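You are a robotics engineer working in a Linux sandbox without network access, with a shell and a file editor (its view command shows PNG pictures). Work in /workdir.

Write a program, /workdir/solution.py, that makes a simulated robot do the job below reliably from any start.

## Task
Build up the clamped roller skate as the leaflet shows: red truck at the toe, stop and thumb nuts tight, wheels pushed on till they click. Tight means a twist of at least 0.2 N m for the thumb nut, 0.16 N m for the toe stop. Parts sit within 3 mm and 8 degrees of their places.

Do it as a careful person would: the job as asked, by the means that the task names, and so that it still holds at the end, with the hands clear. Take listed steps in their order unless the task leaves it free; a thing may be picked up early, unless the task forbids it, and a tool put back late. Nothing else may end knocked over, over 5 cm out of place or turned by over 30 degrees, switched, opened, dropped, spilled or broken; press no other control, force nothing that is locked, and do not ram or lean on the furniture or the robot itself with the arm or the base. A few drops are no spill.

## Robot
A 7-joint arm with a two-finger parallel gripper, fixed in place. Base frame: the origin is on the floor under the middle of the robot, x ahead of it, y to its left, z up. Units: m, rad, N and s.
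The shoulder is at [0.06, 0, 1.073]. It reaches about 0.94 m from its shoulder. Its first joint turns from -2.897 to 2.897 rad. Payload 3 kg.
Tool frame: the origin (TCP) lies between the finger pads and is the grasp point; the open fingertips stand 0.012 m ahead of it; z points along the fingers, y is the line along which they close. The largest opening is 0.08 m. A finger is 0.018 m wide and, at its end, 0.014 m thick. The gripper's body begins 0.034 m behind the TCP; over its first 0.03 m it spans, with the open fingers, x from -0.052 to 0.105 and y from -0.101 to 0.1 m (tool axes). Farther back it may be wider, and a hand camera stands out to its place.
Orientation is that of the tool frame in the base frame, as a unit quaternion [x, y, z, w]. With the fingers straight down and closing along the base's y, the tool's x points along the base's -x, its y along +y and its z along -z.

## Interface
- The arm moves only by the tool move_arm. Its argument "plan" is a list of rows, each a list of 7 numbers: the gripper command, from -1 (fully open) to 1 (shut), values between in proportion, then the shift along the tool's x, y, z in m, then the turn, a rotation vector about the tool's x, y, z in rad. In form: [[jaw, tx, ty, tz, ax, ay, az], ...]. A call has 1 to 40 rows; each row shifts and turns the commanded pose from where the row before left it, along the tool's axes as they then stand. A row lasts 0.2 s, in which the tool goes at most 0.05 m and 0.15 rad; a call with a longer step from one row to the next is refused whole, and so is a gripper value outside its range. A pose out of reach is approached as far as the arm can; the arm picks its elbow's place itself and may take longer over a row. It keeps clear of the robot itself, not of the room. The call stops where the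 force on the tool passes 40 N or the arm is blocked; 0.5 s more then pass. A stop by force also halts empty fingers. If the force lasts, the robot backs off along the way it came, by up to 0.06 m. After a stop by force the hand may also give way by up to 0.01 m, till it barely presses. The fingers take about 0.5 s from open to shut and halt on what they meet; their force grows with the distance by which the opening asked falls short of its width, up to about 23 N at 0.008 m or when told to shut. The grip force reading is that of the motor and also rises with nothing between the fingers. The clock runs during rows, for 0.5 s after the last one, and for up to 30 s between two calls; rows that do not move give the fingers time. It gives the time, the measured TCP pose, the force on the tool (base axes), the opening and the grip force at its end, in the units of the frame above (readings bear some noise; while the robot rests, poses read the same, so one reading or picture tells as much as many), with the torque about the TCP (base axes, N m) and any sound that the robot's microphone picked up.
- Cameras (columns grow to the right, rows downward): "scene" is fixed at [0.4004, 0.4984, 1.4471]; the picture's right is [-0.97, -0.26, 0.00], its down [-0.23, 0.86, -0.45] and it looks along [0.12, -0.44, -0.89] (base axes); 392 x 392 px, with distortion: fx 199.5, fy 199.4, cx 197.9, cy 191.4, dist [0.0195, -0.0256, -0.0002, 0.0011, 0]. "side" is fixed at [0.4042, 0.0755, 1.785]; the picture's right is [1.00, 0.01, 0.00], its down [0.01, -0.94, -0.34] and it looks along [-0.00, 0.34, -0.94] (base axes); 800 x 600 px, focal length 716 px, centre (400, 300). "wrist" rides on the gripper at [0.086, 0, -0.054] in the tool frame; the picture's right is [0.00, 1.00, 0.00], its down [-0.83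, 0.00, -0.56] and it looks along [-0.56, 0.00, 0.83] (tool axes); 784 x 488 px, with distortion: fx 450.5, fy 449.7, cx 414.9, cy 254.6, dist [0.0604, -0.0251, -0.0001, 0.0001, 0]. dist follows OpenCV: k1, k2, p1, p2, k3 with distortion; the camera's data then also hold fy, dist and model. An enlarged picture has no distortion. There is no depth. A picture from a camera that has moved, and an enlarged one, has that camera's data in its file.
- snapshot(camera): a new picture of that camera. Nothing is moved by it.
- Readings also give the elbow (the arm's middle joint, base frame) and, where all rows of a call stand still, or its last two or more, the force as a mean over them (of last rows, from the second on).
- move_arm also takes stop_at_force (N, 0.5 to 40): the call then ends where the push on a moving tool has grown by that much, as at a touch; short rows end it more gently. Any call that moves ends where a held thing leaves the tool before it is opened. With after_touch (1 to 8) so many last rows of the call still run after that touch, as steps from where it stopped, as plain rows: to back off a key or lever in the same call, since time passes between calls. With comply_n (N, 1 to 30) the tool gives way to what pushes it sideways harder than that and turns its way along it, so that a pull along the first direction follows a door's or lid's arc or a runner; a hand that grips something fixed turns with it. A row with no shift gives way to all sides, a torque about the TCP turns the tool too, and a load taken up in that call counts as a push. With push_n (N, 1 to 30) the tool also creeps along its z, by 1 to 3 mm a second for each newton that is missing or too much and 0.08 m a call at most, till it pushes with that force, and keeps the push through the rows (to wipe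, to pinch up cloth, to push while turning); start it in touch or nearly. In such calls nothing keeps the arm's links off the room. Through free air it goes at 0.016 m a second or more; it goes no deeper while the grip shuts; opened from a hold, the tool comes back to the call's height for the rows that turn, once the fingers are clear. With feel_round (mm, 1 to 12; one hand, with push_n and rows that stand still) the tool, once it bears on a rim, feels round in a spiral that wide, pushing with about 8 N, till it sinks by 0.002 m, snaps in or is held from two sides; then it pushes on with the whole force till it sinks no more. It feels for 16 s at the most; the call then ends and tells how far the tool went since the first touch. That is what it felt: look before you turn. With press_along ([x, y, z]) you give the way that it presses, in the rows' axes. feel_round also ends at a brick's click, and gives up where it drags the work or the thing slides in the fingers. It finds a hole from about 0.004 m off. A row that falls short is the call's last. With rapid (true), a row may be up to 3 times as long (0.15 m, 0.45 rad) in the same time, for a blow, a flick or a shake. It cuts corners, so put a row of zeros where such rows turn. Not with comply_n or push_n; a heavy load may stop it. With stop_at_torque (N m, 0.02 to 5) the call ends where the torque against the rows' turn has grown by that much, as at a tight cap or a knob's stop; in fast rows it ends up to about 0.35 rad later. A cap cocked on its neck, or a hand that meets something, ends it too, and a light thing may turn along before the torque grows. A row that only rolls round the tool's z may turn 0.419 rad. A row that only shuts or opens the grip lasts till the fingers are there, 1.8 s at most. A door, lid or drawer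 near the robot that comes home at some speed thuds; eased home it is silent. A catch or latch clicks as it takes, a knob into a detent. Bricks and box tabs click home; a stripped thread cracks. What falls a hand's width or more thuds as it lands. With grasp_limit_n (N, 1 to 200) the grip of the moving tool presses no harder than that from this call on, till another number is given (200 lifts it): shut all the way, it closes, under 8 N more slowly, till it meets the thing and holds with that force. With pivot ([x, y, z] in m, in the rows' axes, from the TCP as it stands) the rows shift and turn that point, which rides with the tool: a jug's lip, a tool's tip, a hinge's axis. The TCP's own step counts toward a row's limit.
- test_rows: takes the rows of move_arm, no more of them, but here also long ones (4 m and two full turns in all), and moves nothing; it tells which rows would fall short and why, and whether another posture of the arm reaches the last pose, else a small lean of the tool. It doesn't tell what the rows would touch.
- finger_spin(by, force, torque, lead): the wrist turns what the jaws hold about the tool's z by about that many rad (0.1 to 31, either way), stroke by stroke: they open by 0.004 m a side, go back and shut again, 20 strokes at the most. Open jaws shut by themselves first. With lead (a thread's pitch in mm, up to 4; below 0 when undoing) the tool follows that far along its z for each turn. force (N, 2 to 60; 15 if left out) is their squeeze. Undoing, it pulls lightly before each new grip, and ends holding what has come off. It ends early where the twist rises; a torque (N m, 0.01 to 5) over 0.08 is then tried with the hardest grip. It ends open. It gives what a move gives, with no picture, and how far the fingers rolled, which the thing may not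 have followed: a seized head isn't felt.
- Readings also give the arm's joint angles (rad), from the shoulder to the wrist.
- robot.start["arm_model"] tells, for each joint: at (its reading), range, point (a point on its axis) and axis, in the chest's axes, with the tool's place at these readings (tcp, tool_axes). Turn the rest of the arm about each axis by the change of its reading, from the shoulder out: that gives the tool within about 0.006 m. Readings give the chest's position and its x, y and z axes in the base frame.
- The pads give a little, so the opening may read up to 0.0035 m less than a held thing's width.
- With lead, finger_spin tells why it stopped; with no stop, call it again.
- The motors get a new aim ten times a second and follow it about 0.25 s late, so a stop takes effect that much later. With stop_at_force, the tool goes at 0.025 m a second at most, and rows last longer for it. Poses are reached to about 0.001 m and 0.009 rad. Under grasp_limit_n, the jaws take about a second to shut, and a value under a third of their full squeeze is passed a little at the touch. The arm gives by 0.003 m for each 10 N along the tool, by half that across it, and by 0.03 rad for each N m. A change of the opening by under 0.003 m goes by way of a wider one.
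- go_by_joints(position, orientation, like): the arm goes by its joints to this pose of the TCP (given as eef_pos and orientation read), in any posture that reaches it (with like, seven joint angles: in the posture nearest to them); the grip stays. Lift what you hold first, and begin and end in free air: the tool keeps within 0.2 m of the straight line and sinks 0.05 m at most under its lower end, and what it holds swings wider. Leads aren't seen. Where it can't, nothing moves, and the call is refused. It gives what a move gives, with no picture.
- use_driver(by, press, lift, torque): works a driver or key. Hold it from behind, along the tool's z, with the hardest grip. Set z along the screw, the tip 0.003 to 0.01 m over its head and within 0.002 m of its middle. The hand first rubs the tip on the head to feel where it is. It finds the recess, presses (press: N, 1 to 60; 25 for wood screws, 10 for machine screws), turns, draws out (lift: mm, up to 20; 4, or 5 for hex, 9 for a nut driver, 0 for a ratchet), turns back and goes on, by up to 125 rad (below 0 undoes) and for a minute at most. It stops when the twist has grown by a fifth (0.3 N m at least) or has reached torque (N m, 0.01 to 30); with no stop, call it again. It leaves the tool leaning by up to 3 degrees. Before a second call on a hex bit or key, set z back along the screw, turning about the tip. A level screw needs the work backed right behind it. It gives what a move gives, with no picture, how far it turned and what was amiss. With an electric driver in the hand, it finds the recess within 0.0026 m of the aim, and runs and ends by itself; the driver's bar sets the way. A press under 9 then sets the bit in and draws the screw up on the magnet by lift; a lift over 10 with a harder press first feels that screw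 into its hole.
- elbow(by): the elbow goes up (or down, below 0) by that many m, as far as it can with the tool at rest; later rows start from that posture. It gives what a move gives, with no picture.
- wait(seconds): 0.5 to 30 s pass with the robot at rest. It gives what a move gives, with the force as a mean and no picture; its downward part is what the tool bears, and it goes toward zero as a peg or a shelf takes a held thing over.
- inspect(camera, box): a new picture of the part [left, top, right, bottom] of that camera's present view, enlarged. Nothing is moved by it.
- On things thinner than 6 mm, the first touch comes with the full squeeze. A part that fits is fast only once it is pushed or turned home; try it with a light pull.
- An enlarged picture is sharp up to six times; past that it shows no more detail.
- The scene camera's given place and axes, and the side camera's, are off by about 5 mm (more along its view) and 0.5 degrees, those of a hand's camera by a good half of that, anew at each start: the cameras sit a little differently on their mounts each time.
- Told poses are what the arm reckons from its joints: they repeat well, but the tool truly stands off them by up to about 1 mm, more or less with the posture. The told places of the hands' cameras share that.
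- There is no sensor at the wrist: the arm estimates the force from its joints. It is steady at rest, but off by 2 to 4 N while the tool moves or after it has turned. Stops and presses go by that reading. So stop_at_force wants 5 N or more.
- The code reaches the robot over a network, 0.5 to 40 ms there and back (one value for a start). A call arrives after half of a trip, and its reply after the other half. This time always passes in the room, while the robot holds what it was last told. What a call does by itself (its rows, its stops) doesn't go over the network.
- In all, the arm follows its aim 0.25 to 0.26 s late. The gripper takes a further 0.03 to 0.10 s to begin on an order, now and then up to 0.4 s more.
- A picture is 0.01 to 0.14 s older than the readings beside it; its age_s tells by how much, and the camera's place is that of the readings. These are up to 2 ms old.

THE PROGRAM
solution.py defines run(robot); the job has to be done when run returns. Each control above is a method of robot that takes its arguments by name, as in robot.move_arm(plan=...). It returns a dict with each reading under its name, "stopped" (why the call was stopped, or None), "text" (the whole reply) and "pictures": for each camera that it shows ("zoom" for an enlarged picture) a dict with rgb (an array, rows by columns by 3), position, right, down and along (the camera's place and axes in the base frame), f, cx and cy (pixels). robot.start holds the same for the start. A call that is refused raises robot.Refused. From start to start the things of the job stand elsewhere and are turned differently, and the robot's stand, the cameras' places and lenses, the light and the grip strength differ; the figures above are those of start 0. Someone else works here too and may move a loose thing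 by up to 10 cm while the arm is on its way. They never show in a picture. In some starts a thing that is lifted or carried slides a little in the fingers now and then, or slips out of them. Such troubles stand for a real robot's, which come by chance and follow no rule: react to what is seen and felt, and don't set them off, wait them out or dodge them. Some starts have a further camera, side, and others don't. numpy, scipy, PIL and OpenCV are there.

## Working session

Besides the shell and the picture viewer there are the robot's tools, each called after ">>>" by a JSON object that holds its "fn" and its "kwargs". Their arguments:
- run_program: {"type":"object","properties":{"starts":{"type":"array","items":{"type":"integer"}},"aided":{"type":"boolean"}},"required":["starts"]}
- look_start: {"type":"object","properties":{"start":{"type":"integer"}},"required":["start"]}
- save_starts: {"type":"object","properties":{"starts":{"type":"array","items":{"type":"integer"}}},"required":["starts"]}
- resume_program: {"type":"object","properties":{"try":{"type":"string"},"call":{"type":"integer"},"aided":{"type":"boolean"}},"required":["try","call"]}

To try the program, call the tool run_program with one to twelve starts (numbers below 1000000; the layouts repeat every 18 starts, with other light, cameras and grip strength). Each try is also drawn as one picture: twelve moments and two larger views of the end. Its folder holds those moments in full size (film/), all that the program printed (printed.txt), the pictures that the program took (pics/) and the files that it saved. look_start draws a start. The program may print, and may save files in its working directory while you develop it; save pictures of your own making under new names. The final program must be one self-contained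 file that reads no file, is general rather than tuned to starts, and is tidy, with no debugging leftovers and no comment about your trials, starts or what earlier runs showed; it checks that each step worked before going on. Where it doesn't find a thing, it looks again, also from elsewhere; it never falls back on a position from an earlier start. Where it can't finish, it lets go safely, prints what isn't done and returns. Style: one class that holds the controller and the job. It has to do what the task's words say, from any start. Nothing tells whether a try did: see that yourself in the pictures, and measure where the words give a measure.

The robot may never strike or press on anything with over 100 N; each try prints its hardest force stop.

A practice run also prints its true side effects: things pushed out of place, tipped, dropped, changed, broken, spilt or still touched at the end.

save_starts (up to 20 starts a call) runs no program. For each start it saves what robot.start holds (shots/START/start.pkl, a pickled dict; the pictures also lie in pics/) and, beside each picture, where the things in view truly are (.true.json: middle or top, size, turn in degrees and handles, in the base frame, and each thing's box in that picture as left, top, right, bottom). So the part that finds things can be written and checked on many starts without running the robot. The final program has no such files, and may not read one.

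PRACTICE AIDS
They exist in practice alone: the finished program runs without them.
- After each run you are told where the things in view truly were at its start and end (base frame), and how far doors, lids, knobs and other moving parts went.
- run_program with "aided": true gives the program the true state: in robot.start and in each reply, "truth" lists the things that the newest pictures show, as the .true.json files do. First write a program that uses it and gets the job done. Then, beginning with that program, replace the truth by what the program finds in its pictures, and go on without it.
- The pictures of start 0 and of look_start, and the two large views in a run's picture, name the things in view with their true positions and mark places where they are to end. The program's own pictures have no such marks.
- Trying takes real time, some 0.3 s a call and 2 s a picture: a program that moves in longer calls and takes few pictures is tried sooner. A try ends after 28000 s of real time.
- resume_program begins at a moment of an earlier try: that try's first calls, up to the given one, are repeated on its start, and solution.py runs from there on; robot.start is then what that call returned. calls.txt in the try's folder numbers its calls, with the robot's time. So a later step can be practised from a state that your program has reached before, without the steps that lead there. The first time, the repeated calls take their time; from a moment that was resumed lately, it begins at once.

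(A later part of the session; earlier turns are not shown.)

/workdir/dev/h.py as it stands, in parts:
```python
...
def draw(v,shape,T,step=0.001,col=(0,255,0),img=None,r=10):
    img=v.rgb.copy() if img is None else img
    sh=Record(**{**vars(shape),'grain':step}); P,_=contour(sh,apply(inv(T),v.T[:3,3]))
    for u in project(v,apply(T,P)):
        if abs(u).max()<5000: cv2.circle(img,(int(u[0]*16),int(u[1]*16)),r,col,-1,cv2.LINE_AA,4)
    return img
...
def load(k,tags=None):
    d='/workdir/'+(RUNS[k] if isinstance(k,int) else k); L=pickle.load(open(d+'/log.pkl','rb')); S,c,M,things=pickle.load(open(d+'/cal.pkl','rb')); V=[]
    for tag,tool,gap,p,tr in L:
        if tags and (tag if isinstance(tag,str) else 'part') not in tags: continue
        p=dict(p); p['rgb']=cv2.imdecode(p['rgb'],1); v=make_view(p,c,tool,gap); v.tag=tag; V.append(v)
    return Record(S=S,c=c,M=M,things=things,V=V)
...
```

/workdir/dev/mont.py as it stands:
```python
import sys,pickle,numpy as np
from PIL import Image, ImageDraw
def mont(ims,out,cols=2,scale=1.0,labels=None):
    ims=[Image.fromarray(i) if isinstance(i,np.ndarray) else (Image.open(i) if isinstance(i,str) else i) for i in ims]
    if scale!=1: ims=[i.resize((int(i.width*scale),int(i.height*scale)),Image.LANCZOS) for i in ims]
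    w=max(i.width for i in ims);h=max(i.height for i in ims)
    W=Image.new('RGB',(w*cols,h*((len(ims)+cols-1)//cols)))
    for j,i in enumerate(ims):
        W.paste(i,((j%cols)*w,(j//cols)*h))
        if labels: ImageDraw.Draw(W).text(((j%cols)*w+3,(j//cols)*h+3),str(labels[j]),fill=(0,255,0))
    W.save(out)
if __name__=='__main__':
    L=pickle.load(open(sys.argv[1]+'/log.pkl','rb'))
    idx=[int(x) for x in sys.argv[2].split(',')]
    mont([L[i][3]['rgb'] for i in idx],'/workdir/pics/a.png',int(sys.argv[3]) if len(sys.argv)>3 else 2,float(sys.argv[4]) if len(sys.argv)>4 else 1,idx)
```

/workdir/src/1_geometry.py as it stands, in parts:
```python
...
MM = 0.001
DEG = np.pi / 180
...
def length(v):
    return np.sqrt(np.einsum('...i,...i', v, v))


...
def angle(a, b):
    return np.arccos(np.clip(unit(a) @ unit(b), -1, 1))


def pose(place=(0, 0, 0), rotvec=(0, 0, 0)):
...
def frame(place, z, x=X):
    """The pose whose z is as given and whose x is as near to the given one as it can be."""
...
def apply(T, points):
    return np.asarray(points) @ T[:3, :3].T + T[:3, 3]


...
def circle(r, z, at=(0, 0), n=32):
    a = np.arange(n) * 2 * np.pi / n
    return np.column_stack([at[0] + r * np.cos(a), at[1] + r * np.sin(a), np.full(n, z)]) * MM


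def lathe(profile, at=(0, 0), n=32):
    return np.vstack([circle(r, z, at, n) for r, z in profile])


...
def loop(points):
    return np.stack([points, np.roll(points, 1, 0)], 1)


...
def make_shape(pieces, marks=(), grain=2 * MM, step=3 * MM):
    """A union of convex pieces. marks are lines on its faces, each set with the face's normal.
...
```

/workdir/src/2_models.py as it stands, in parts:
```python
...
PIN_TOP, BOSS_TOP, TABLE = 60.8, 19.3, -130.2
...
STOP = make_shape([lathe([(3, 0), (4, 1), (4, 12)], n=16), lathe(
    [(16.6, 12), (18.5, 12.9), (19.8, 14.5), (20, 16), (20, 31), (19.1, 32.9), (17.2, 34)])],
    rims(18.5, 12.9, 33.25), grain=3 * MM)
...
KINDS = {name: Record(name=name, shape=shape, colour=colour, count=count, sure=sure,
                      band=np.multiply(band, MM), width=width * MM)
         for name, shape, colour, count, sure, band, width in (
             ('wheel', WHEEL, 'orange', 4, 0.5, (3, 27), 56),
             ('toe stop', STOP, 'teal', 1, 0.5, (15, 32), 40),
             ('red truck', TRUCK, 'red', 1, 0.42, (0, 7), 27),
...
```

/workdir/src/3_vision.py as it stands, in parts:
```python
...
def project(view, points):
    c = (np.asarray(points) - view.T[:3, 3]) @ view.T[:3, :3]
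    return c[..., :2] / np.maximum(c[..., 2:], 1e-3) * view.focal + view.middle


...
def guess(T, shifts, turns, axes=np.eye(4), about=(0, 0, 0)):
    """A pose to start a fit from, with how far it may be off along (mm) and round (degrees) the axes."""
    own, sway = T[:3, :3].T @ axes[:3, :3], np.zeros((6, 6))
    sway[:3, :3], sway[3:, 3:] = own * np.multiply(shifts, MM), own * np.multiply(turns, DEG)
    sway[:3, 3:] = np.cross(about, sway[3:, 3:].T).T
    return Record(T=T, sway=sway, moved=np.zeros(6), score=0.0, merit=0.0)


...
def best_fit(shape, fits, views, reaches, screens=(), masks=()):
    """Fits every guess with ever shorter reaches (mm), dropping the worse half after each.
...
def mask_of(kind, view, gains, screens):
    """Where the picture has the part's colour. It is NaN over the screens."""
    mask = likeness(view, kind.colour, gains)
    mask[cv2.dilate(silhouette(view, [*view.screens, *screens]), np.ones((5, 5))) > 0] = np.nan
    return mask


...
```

View /workdir/runs/016_start5/film.png

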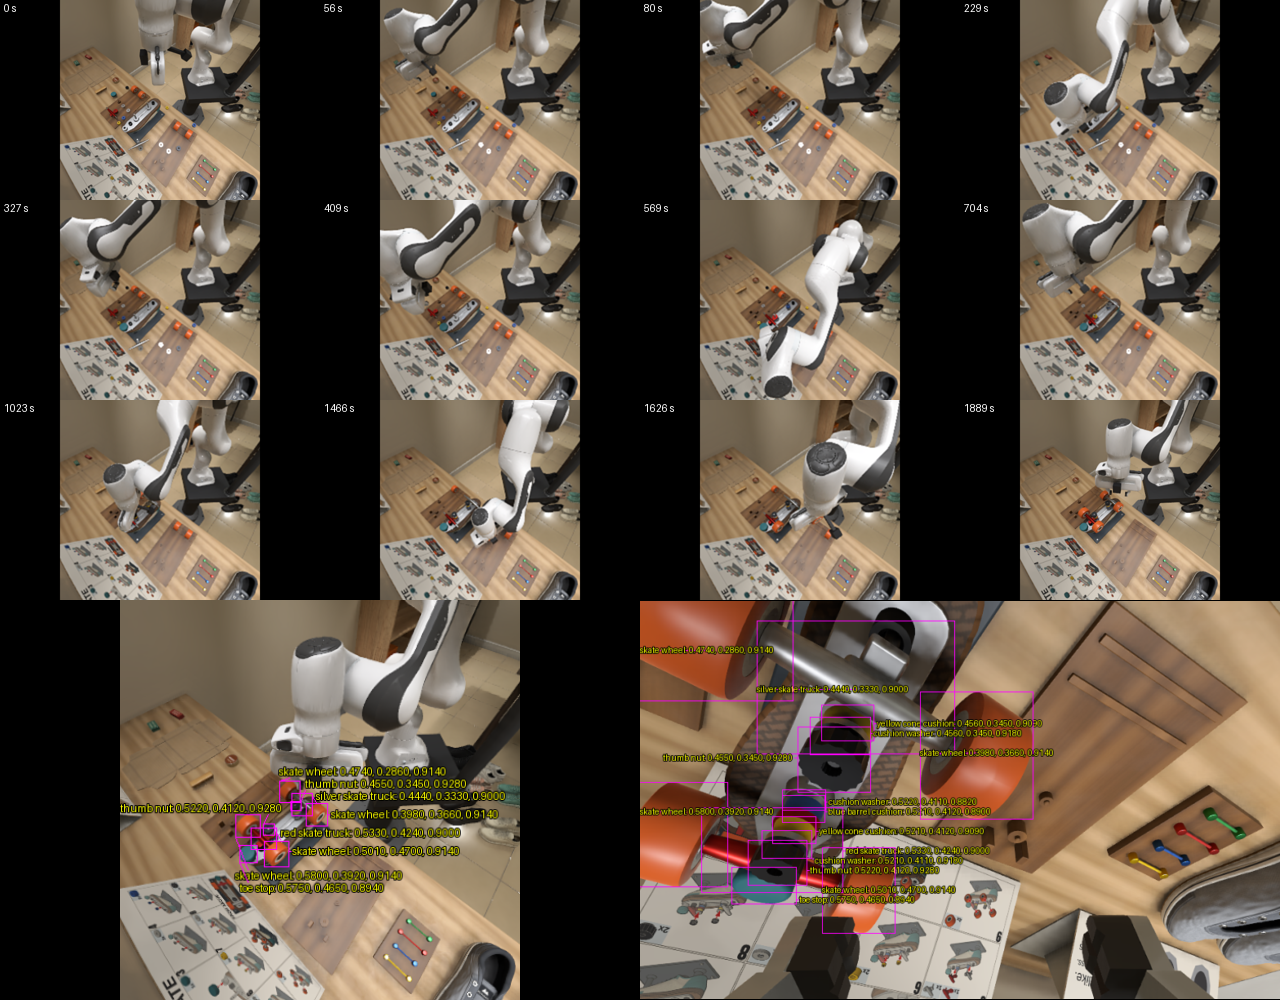

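```bash
cd /workdir; sed -n 78,92p runs/016_start5/calls.txt; sed -n '/== thumb nut at the toe/,$p' runs/016_start5/log.txt | sed -E 's/eef_pos.*contact_force//; s/mean force.*finger_gap/gap/; s/grip_force.*chest axes: [^|]*//; s/stopped in row/row/; s/\(the readings.*one//' | grep -v "pregrasp\|host\|survey"| cut -c1-200 | head -90; grep "^  spin" runs/016_start5/log.txt | head -1
```

```text
78 252.7 s move_arm
79 256.5 s move_arm
80 256.5 s inspect
81 259.3 s move_arm
82 260.1 s move_arm
83 260.8 s move_arm
84 261.6 s move_arm
85 262.5 s move_arm
86 264.4 s move_arm
87 267.7 s move_arm
88 268.6 s move_arm
89 275.9 s move_arm
90 279.0 s move_arm
91 281.6 s go_by_joints
92 281.6 s snapshot
== thumb nut at the toe call 431 t=861 cpu=77
  062 locate NUT s0.59 c0.79 d[-1.3 -0.1  1.6] r1
  pick thumb nut at [ -14.  264. -114.] t1 c0.1 lean 1/0 [121, 0, 4, 0, 7, 0]
  gap 25.6 of 26.4
  064 inhand NUT s0.47 c0.00 d[-0.2 -1.9  0.3] r[ 0.7 -0.8  0. ]
  entered -0.5 0.0
  spin time_s: 958.8 | : [3.9, -6.2, 1.1] | gap: 0.0394 | 
  spin time_s: 1022.9 | : [3.0, -4.9, -0.3] | gap: 0.0405 | 
    #469 finger_spin stopped=the twist at the wrist rose to the torque asked for sound=None F=[ 2.5 -4.6  3.3]
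  spin time_s: 1075.2 | : [2.5, -4.6, 3.3] | gap: 0.0401 | 
  066 check NUT s0.49 c0.00 d[-0.3 -0.2  1.5] r[-0.9 -0.2 -0.3]
== thumb nut at the heel call 475 t=1085 cpu=80
  067 locate NUT s0.60 c0.96 d[-1.3 -0.7  1.7] r3
  pick thumb nut at [-100. -315. -122.] t1 c0.2 lean 1/1 [323, 1, 2, 0, 5, 0]
  gap 25.2 of 26.4
  069 inhand NUT s0.51 c0.00 d[0.8 0.5 0.8] r[-1.   0.2  0. ]
  entered -0.6 0.0
  spin time_s: 1188.7 | : [5.8, -4.0, 0.4] | gap: 0.0414 | 
  spin time_s: 1254.3 | : [3.6, -3.3, 1.6] | gap: 0.0405 | 
    #514 finger_spin stopped=the twist at the wrist rose to the torque asked for sound=None F=[2.3 1.2 1.6]
  spin time_s: 1317.6 | : [2.3, 1.2, 1.6] | gap: 0.0401 | 
  071 check NUT s0.50 c0.00 d[ 0.4 -0.1  1.4] r[0.2 0.  0.1]
== wheel on the red truck call 520 t=1327 cpu=83
  072 check TRUCK s0.38 c0.00 d[-0.   0.2  1.1] r[ 0.2  0.7 -0.6]
  073 locate WHEEL s0.88 c0.82 d[ 0.1  0.  -0.5] r1
  pick wheel at [-123. -158.  -94.] t90 c0.5 lean 6/1 [210, -90, 0, 0, 7, 0]
  gap 55.0 of 56.0
  075 inhand WHEEL s0.77 c0.00 d[-0.8  0.8  1.3] r[ 0.  -0.1  0. ]
  entered 0.0 0.0
    #548 move_arm stopped=row 7: the force on the tool changed by as much as was asked; the commanded pose now lies on the row's line, as far along as the tool got sound=None F=[ 1.1  3.  -1.1]
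  push 15 time_s: 1380.5 | : [1.1, 3.0, -1.1] | moment: [-0.07, 0.11, -0.17] | finger_gap: 0.055 | grip_force: 39.9 | joint angles: [0.817, 0.476, -0.003, 1.813, 0.005, 0.867, 1.604] | elbow: [0.2101,
  pull 0.2 time_s: 1382.0 | : [4.1, -5.1, -0.6] | moment: [0.07, -0.06, 0.12] | finger_gap: 0.055 | grip_force: 40.2 | joint angles: [0.817, 0.476, -0.002, 1.815, 0.003, 0.867, 1.6] | elbow: [0.2101, 
  push 25 time_s: 1383.9 | : [-5.1, 7.9, -0.2] | moment: [0.02, 0.04, -0.11] | finger_gap: 0.055 | grip_force: 39.7 | joint angles: [0.815, 0.476, -0.002, 1.815, 0.005, 0.866, 1.599] | elbow: [0.2101,
  pull -0.1 time_s: 1385.4 | : [0.8, 2.8, 0.0] | moment: [-0.01, 0.05, -0.02] | finger_gap: 0.055 | grip_force: 39.7 | joint angles: [0.815, 0.476, -0.002, 1.815, 0.005, 0.866, 1.6] | elbow: [0.2101, 
  push 35 time_s: 1387.3 | : [-11.1, 14.8, -0.6] | moment: [-0.12, -0.13, -0.3] | finger_gap: 0.055 | grip_force: 40.3 | joint angles: [0.813, 0.476, -0.002, 1.815, 0.007, 0.866, 1.599] | elbow: [0.20
  pull -0.1 time_s: 1388.8 | : [-6.3, 7.6, 0.0] | moment: [0.02, -0.08, -0.23] | finger_gap: 0.055 | grip_force: 40.4 | joint angles: [0.815, 0.476, -0.002, 1.815, 0.005, 0.867, 1.6] | elbow: [0.2101,
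!! #553 the wheel does not click home
  077 inhand WHEEL s0.78 c0.00 d[ 0.1 -0.3  0.2] r[0.2 0.1 0.1]
  entered 0.5 0.0
== wheel on the red truck call 580 t=1429 cpu=88
  078 check TRUCK s0.48 c0.00 d[ 0.2 -0.   0.6] r[-0.2 -0.5 -0.4]
  079 locate WHEEL s0.85 c0.81 d[ 0.1  0.  -0.1] r0
  pick wheel at [-33. 188. -94.] t90 c0.7 lean 14/10 [124, 99, 7, 1, 7, 0]
  gap 54.9 of 56.0
  081 inhand WHEEL s0.74 c0.00 d[ 0.3 -0.5  0.6] r[ 0.  -0.2 -0. ]
  entered 1.1 0.0
    #608 move_arm stopped=row 7: the force on the tool changed by as much as was asked; the commanded pose now lies on the row's line, as far along as the tool got sound=None F=[ 1.2  2.9 -1.4]
  push 15 time_s: 1482.4 | : [1.2, 2.9, -1.4] | moment: [-0.04, 0.28, -0.03] | finger_gap: 0.0548 | grip_force: 39.5 | joint angles: [0.777, 0.442, 0.024, 1.892, 0.215, 0.749, -1.707] | elbow: [0.208,
    #609 move_arm stopped=row 5: the force on the tool changed by as much as was asked; the commanded pose now lies on the row's line, as far along as the tool got sound=None F=[ 0.9 -0.1 -2.8]
  pull 0.1 time_s: 1484.1 | : [0.9, -0.1, -2.8] | moment: [-0.01, 0.05, 0.03] | finger_gap: 0.0548 | grip_force: 40.3 | joint angles: [0.777, 0.44, 0.026, 1.892, 0.211, 0.749, -1.705] | elbow: [0.208,
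  083 check WHEEL s0.67 c0.00 d[-0.1 -0.4  0.3] r[-0.4  0.4  0.4]
== wheel on the red truck call 616 t=1494 cpu=92
  084 check TRUCK s0.46 c0.00 d[ 0.2 -0.   0.5] r[-0.4 -0.4 -0.3]
  085 locate WHEEL s0.82 c0.81 d[ 0.3 -0.8  0. ] r0
  pick wheel at [-108.  182.  -93.] t90 c0.5 lean 4/1 [90, -90, 0, 0, 7, 0]
  gap 54.8 of 56.0
  087 inhand WHEEL s0.77 c0.00 d[ 0.6 -0.4 -0.4] r[0.6 0.2 0. ]
  entered 0.9 0.0
  push 15 time_s: 1545.1 | : [13.6, -9.9, -2.8] | moment: [-0.05, 0.06, 0.22] | finger_gap: 0.0547 | grip_force: 40.5 | joint angles: [0.634, 0.48, 0.014, 1.812, 0.0, 0.846, -1.71] | elbow: [0.2361, 0
  pull -0.1 time_s: 1546.6 | : [8.7, -5.3, -1.1] | moment: [-0.01, 0.02, 0.14] | finger_gap: 0.0547 | grip_force: 40.0 | joint angles: [0.632, 0.48, 0.016, 1.812, 0.0, 0.846, -1.712] | elbow: [0.2361,
  push 25 time_s: 1548.5 | : [22.7, -15.3, -4.4] | moment: [0.21, -0.03, 0.25] | finger_gap: 0.0547 | grip_force: 39.8 | joint angles: [0.635, 0.478, 0.014, 1.815, -0.003, 0.84, -1.703] | elbow: [0.23
  pull -0.2 time_s: 1550.0 | : [13.9, -10.2, -2.8] | moment: [0.02, -0.12, 0.17] | finger_gap: 0.0547 | grip_force: 39.9 | joint angles: [0.634, 0.48, 0.016, 1.813, -0.003, 0.841, -1.705] | elbow: [0.
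  push 35 time_s: 1551.9 | : [26.5, -17.0, -4.5] | moment: [0.02, -0.11, 0.28] | finger_gap: 0.0548 | grip_force: 40.2 | joint angles: [0.639, 0.475, 0.016, 1.82, -0.01, 0.834, -1.693] | elbow: [0.233
  pull -0.4 time_s: 1553.4 | : [17.2, -14.1, -1.2] | moment: [-0.02, -0.11, 0.09] | finger_gap: 0.0545 | grip_force: 39.2 | joint angles: [0.637, 0.476, 0.016, 1.817, -0.01, 0.84, -1.693] | elbow: [0.
!! #650 the wheel does not click home
  089 inhand WHEEL s0.81 c0.00 d[0.2 0.5 2.3] r[-0.  -0.5 -0.1]
  entered 0.4 0.0
== wheel on the red truck call 679 t=1591 cpu=97
  090 check TRUCK s0.46 c0.00 d[0.  0.5 0.9] r[0.2 0.2 0.2]
  091 locate WHEEL s0.86 c0.82 d[-1.1 -1.8  0.7] r0
  pick wheel at [-34. 188. -94.] t90 c0.3 lean 4/0 [30, 90, 0, 0, 7, 0]
  gap 55.0 of 56.0
  093 inhand WHEEL s0.71 c0.00 d[-0.  -0.1  0.1] r[-0.2 -0.1 -0.1]
  entered 0.8 0.0
    #705 move_arm stopped=row 7: the force on the tool changed by as much as was asked; the commanded pose now lies on the row's line, as far along as the tool got sound=None F=[ 0.3 -2.5  0. ]
  push 15 time_s: 1639.5 | : [0.3, -2.5, 0.0] | moment: [0.09, 0.06, -0.03] | finger_gap: 0.055 | grip_force: 40.4 | joint angles: [0.627, 0.482, 0.021, 1.806, -0.009, 0.852, 1.435] | elbow: [0.2372, 
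    #706 move_arm stopped=row 5: the force on the tool changed by as much as was asked; the commanded pose now lies on the row's line, as far along as the tool got sound=None F=[ 0.2 -0.8 -0.2]
  pull 0.0 time_s: 1641.4 | : [0.2, -0.8, -0.2] | moment: [-0.02, 0.06, 0.01] | finger_gap: 0.055 | grip_force: 40.2 | joint angles: [0.627, 0.482, 0.021, 1.806, -0.009, 0.852, 1.435] | elbow: [0.2372
  095 check WHEEL s0.63 c0.00 d[0.1 0.7 0.4] r[-0.1 -0.6 -0.6]
== wheel on the silver truck call 713 t=1651 cpu=101
  096 check TRUCK s0.50 c0.00 d[0.6 0.5 1. ] r[ 0.   0.6 -1.5]
  097 locate WHEEL s0.68 c0.84 d[-0.2  1.  -0.7] r0
  pick wheel at [-121. -238.  -93.] t90 c0.5 lean 1/7 [218, -90, 0, 0, 8, 0]
  gap 54.1 of 56.0
  099 inhand WHEEL s0.79 c0.00 d[ 2.8 -2.8 -0.7] r[-0.1 -0.1 -0.1]
  101 inhand WHEEL s0.78 c0.00 d[-0.5  0.  -0.2] r[ 0.1  0.  -0.6]
    #743 move_arm stopped=row 7: the force on the tool changed by as much as was asked; the commanded pose now lies on the row's line, as far along as the tool got sound=None F=[ 0.3 -0.6 -1.5]
  blocked 19.9
  103 inhand WHEEL s0.78 c0.00 d[ 0.3  0.2 -0. ] r[-0.1  0.   0.5]
    #752 move_arm stopped=row 4: the force on the tool changed by as much as was asked; the commanded pose now lies on the row's line, as far along as the tool got sound=None F=[ 3.3 -1.  -0.7]
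  spin time_s: 165.2 | eef_pos: [0.5746, 0.4651, 0.9144] | orientation: [0.445, 0.895, -0.004, -0.003] | contact_force: [4.7, -5.2, 2.4] | mean force: [4.49, -5.57, 2.41] | moment: [0.25, 0.54, 0.35] | finger_gap: 0.0575 | grip_force: 0.1 | joint angles: [0.845, 0.62, -0.134, 1.59, 0.099, 0.949, 1.6] | elbow: [0.234, 0.18, 1.283] | chest position: [-0.0, -0.0, 1.073] | chest axes: [[1.0, 0.0, 0.0], [0.0,
```

```bash
cd /workdir; python3 - <<'E'
import sys; sys.path.insert(0,'dev')
from mont import mont
import glob
from PIL import Image
f=['runs/016_start13/003_locate.jpg','runs/016_start5/001_locate.jpg']
ims=[]
for x in f:
    i=Image.open(x); ims+=[i.crop((0,0,588,366)),i.crop((588,0,1176,366))]
ims+=['runs/016_start13/005_inhand.jpg','runs/016_start5/003_inhand.jpg']
mont(ims,'pics/a.png',2,0.85)
E
ls runs/016_start13/film
```

```text
00_0s.png
01_21s.png
02_55s.png
03_75s.png
04_93s.png
05_116s.png
06_138s.png
07_168s.png
08_202s.png
09_241s.png
10_284s.png
11_325s.png
```

View /workdir/pics/a.png

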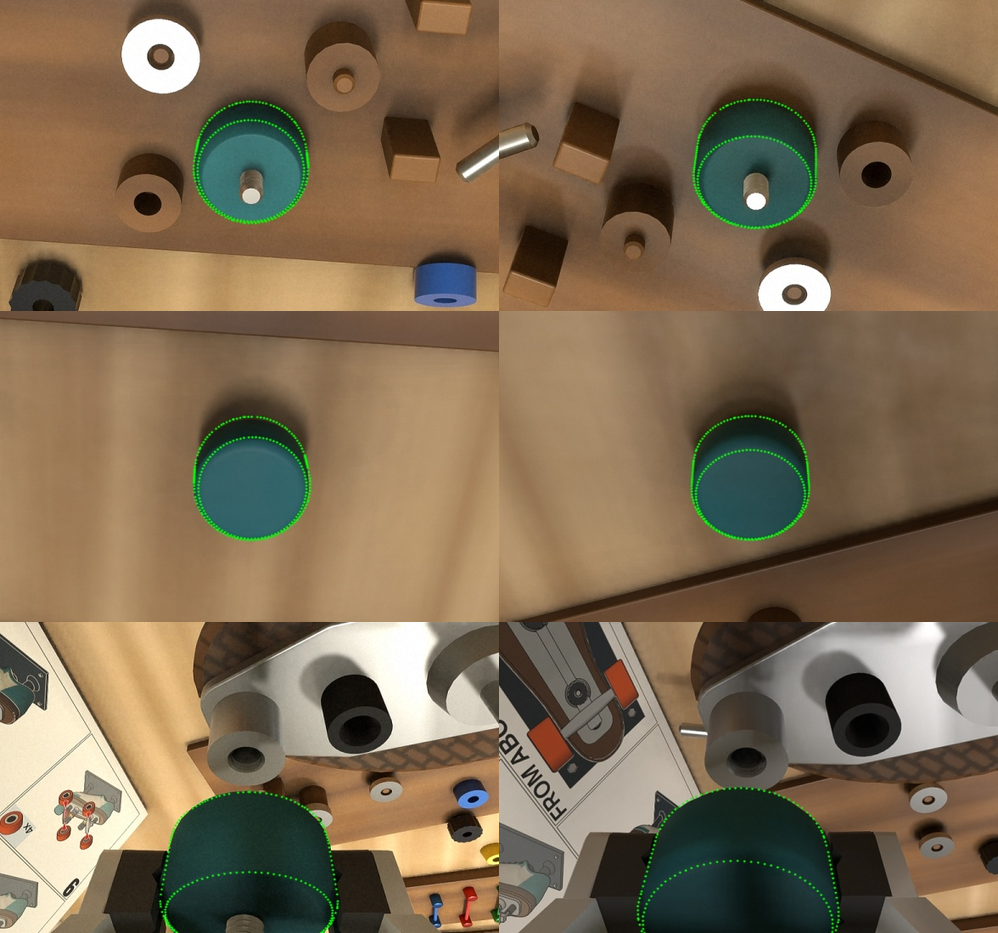

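```bash
cd /workdir; grep "^  push\|^  pull" runs/016_start5/log.txt | head -6 | sed -E 's/orientation.*contact_force//' | cut -c1-110; grep -c sound= runs/016_start5/log.txt; grep "sound=" runs/016_start5/log.txt | grep -v "sound=None" | head; python3 -c "
import pickle;s=pickle.load(open('shots/0/start.pkl','rb'));print(s.keys())"; grep -rhi "click\|thud" runs/*/printed.txt | cut -c1-200| head -5; sed -n '/#743/,$p' runs/016_start5/log.txt | grep "felt\|blocked\|entered\|check WH\|!!" | sed -E 's/orientation.*contact_force//' | cut -c1-150
```

```text
  push 15 time_s: 1380.5 | eef_pos: [0.5035, 0.4698, 0.9164] | : [1.1, 3.0, -1.1] | moment: [-0.07, 0.11, -0.1
  pull 0.2 time_s: 1382.0 | eef_pos: [0.5031, 0.4697, 0.9163] | : [4.1, -5.1, -0.6] | moment: [0.07, -0.06, 0.
  push 25 time_s: 1383.9 | eef_pos: [0.5031, 0.4697, 0.9164] | : [-5.1, 7.9, -0.2] | moment: [0.02, 0.04, -0.1
  pull -0.1 time_s: 1385.4 | eef_pos: [0.5031, 0.4696, 0.9164] | : [0.8, 2.8, 0.0] | moment: [-0.01, 0.05, -0.
  push 35 time_s: 1387.3 | eef_pos: [0.5033, 0.4696, 0.9164] | : [-11.1, 14.8, -0.6] | moment: [-0.12, -0.13, 
  pull -0.1 time_s: 1388.8 | eef_pos: [0.5034, 0.4695, 0.9164] | : [-6.3, 7.6, 0.0] | moment: [0.02, -0.08, -0
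18
dict_keys(['stopped', 'text', 'time_s', 'eef_pos', 'orientation', 'contact_force', 'moment', 'finger_gap', 'grip_force', 'joint angles', 'elbow', 'chest position', 'chest axes', 'pictures', 'arm_model'])
wheel on the red truck: the wheel does not click home
wheel on the red truck: the wheel does not click home
wheel on the silver truck: the wheel does not click home
  blocked 19.9
  entered 19.9 0.0
!! #758 the wheel does not click home
  entered 0.8 0.0
  blocked 17.4
  entered 0.4 0.0
  113 check WHEEL s0.75 c0.00 d[-0.  -0.9  0.1] r[ 0.6  0.  -0.1]
  entered 1.0 0.0
  119 check WHEEL s0.72 c0.00 d[ 0.5 -0.   0.4] r[-0.4 -0.3 -0.4]
```

```bash
cd /workdir; cat >> dev/h.py <<'E'
class U_(pickle.Unpickler):
    def persistent_load(s,k): return KINDS[k[1:]] if k[1:] in KINDS else globals()[k]
def rec(path):
    r=Record(**U_(open(glob.glob('/workdir/runs/'+path+'*.pkl')[0],'rb')).load())
    for v in r.V: v.rgb=cv2.imdecode(v.rgb,1)
    r.kind=next((k for k in KINDS.values() if k.shape is r.shape),None); r.floor=r.S[2,3]+TABLE*MM
    r.scr=[s for s in r.screens if not (s[0] is r.shape and length(apply(s[1],r.shape.centre)-apply(r.T,r.shape.centre))<.015)]
    return r
E
cat > dev/t18.py <<'E'
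from h import *
r=rec('016_start13/003'); M=[mask_of(r.kind,v,r.gains,r.scr) for v in r.V]; print(r.S[2,3]); ims=[]
c=apply(r.T,Z*.023)
for T in (frame(c-Z*.023,Z),frame(c+Z*.023,-Z)):
  for rot in (0.01,12):
    f=best_fit(STOP,[guess(T,4,rot,about=STOP.centre)],r.V,[2.5,2.5,2,2,1.5,1.5,1.2,1.2],r.scr,M); print(f.score,f.merit,f.colour,angle(f.T[:3,2],Z)/DEG,(apply(f.T,STOP.corners)[:,2].min()-r.floor)*1000)
T=frame(c+Z*.023,-Z); f=best_fit(STOP,[guess(T,4,.01)],r.V,[2.5,2.5,2,2,1.5,1.5,1.2,1.2],r.scr,M)
def crop(v,T):
    u=project(v,apply(T,STOP.centre)).astype(int); return cv2.resize(draw(v,STOP,T,r=6,step=.002)[u[1]-130:u[1]+130,u[0]-130:u[0]+130],None,fx=1.9,fy=1.9,interpolation=cv2.INTER_CUBIC)
ims+=[crop(v,f.T) for v in r.V]
r=rec('016_start5/001'); M=[mask_of(r.kind,v,r.gains,r.scr) for v in r.V];c=apply(r.T,Z*.023)
f=best_fit(STOP,[guess(frame(c-Z*.023,Z),4,.01)],r.V,[2.5,2.5,2,2,1.5,1.5,1.2,1.2],r.scr,M); print(f.score,f.merit,(f.T[2,3]-r.floor)*1000,r.S[2,3])
ims+=[crop(v,f.T) for v in r.V]
mont(ims,'pics/a.png',2)
E
python3 dev/t18.py
```

```text
0.8698886313203309
0.45593270127071706 161.0815752835755 0.8506862590294904 0.00011577372121926894 -4.387448755852175
0.4780905661127507 165.66003197490153 0.8579304214181677 7.723115102449609 -4.277768709640695
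0.4503915359076978 144.68898919698916 0.8506635641570741 179.99988382088648 8.36283827248585
0.4539290278738886 146.27810047924282 0.8518846402157466 178.57691547685926 7.525499378792877
0.42218755036508643 159.26511815166643 1.5411894501002887 0.8691445706301683
```

View /workdir/pics/a.png

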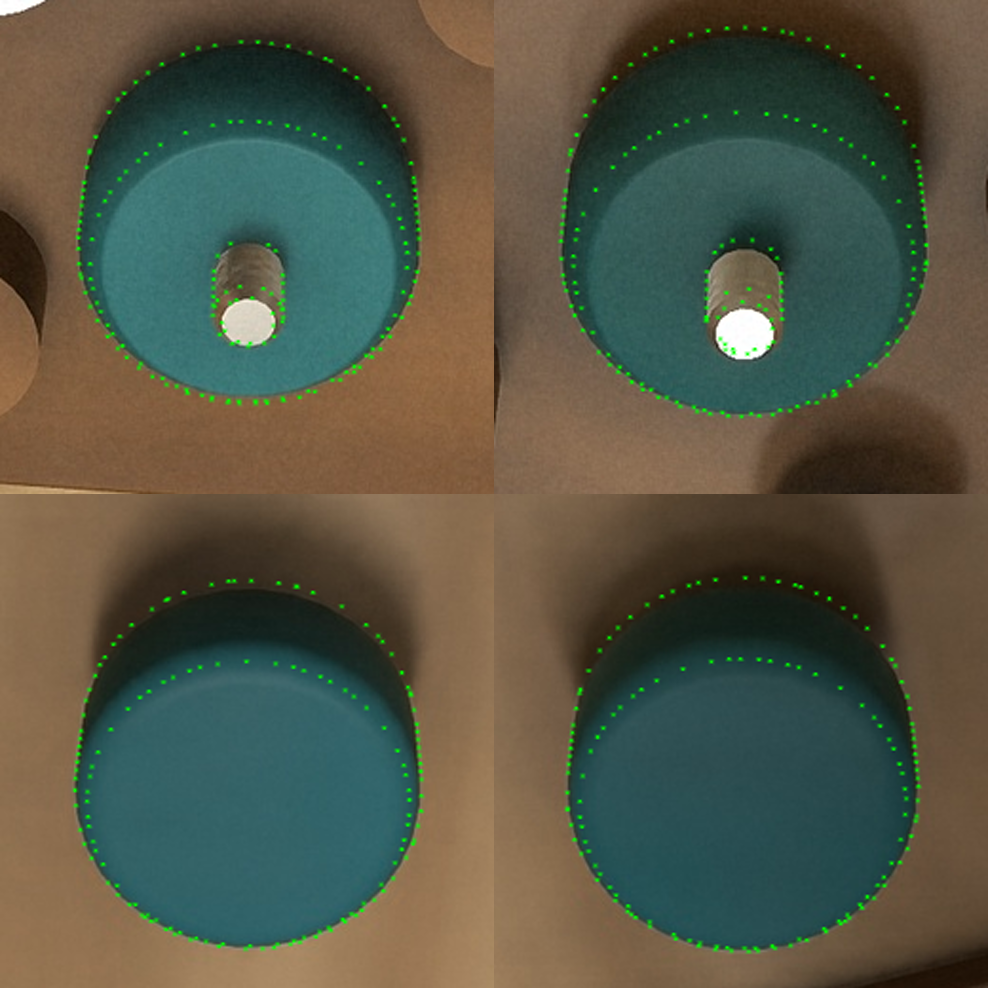

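```bash
cd /workdir; cat > dev/t19.py <<'E'
from h import *
def mk(p):
    L,r1,c,h,d,r2,e,r3,R=p
    return make_shape([lathe([(3,0),(4,1),(4,L)],n=16),lathe([(r1,L),(R,L+c),(R,L+h-d),(r2,L+h-e),(r3,L+h)])],[(loop(circle(r1,L)),-Z),(loop(circle(r3,L+h)),Z)],grain=1.5*MM,step=.02)
data=[]
for n,up in (('016_start13/003',-1),('016_start13/001',1),('016_start5/001',1),('016_start13/005',0),('016_start5/005',0),('016_start5/007',1),('016_start13/004',-1),('016_start5/002',1)):
    r=rec(n); c=apply(r.T,Z*.023); T=frame(c-Z*.023*up,Z*up) if up else r.T@pose(Z*.046,Y*np.pi) if '13' in n else r.T
    data.append([r,T,.01 if up else 8])
def ev(p,keep=False):
    sh=mk(p); s=[]
    for d in data:
        f=best_fit(sh,[guess(d[1],3,d[2],about=sh.centre)],d[0].V,[2,1.5,1,1] if keep else [1,1,.8]); s.append(f.score)
        if keep: d[1]=f.T
    return np.array(s)
p=np.array([12.5,17,3,22,4,19,1.2,17,20.]); ev(p,1); best=ev(p,1); print(best); best=ev(p).mean()
for step in (1,.5,.5,.25):
    for i in range(9):
        for sg in (1,-1):
            q=p.copy(); q[i]+=sg*step; s=ev(q).mean()
            if s>best: p,best=q,s; break
    print(p,best,ev(p,1),flush=True); best=ev(p).mean()
print([round((d[1][2,3]-d[0].floor)*1000,1) for d in data])
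E
python3 dev/t19.py
```

```text
[0.58  0.251 0.3   0.434 0.34  0.275 0.592 0.384]
[12.5 17.   4.  21.   3.  19.   1.2 17.  20. ] 0.4152535040703038 [0.645 0.271 0.442 0.52  0.402 0.328 0.663 0.528]
[12.  17.   4.5 21.5  3.5 19.   1.2 17.  20. ] 0.46795969785738956 [0.714 0.298 0.457 0.557 0.489 0.322 0.726 0.526]
[12.  17.   5.  21.5  3.5 19.   1.2 17.  20. ] 0.49475781711629596 [0.752 0.307 0.516 0.566 0.496 0.351 0.738 0.505]
[12.25 17.    5.   21.5   3.25 19.    1.2  17.25 20.  ] 0.49725305810664167 [0.751 0.307 0.509 0.564 0.528 0.371 0.746 0.5  ]
[np.float64(43.7), np.float64(9.2), np.float64(1.7), np.float64(210.7), np.float64(164.4), np.float64(139.2), np.float64(42.8), np.float64(-0.1)]
```

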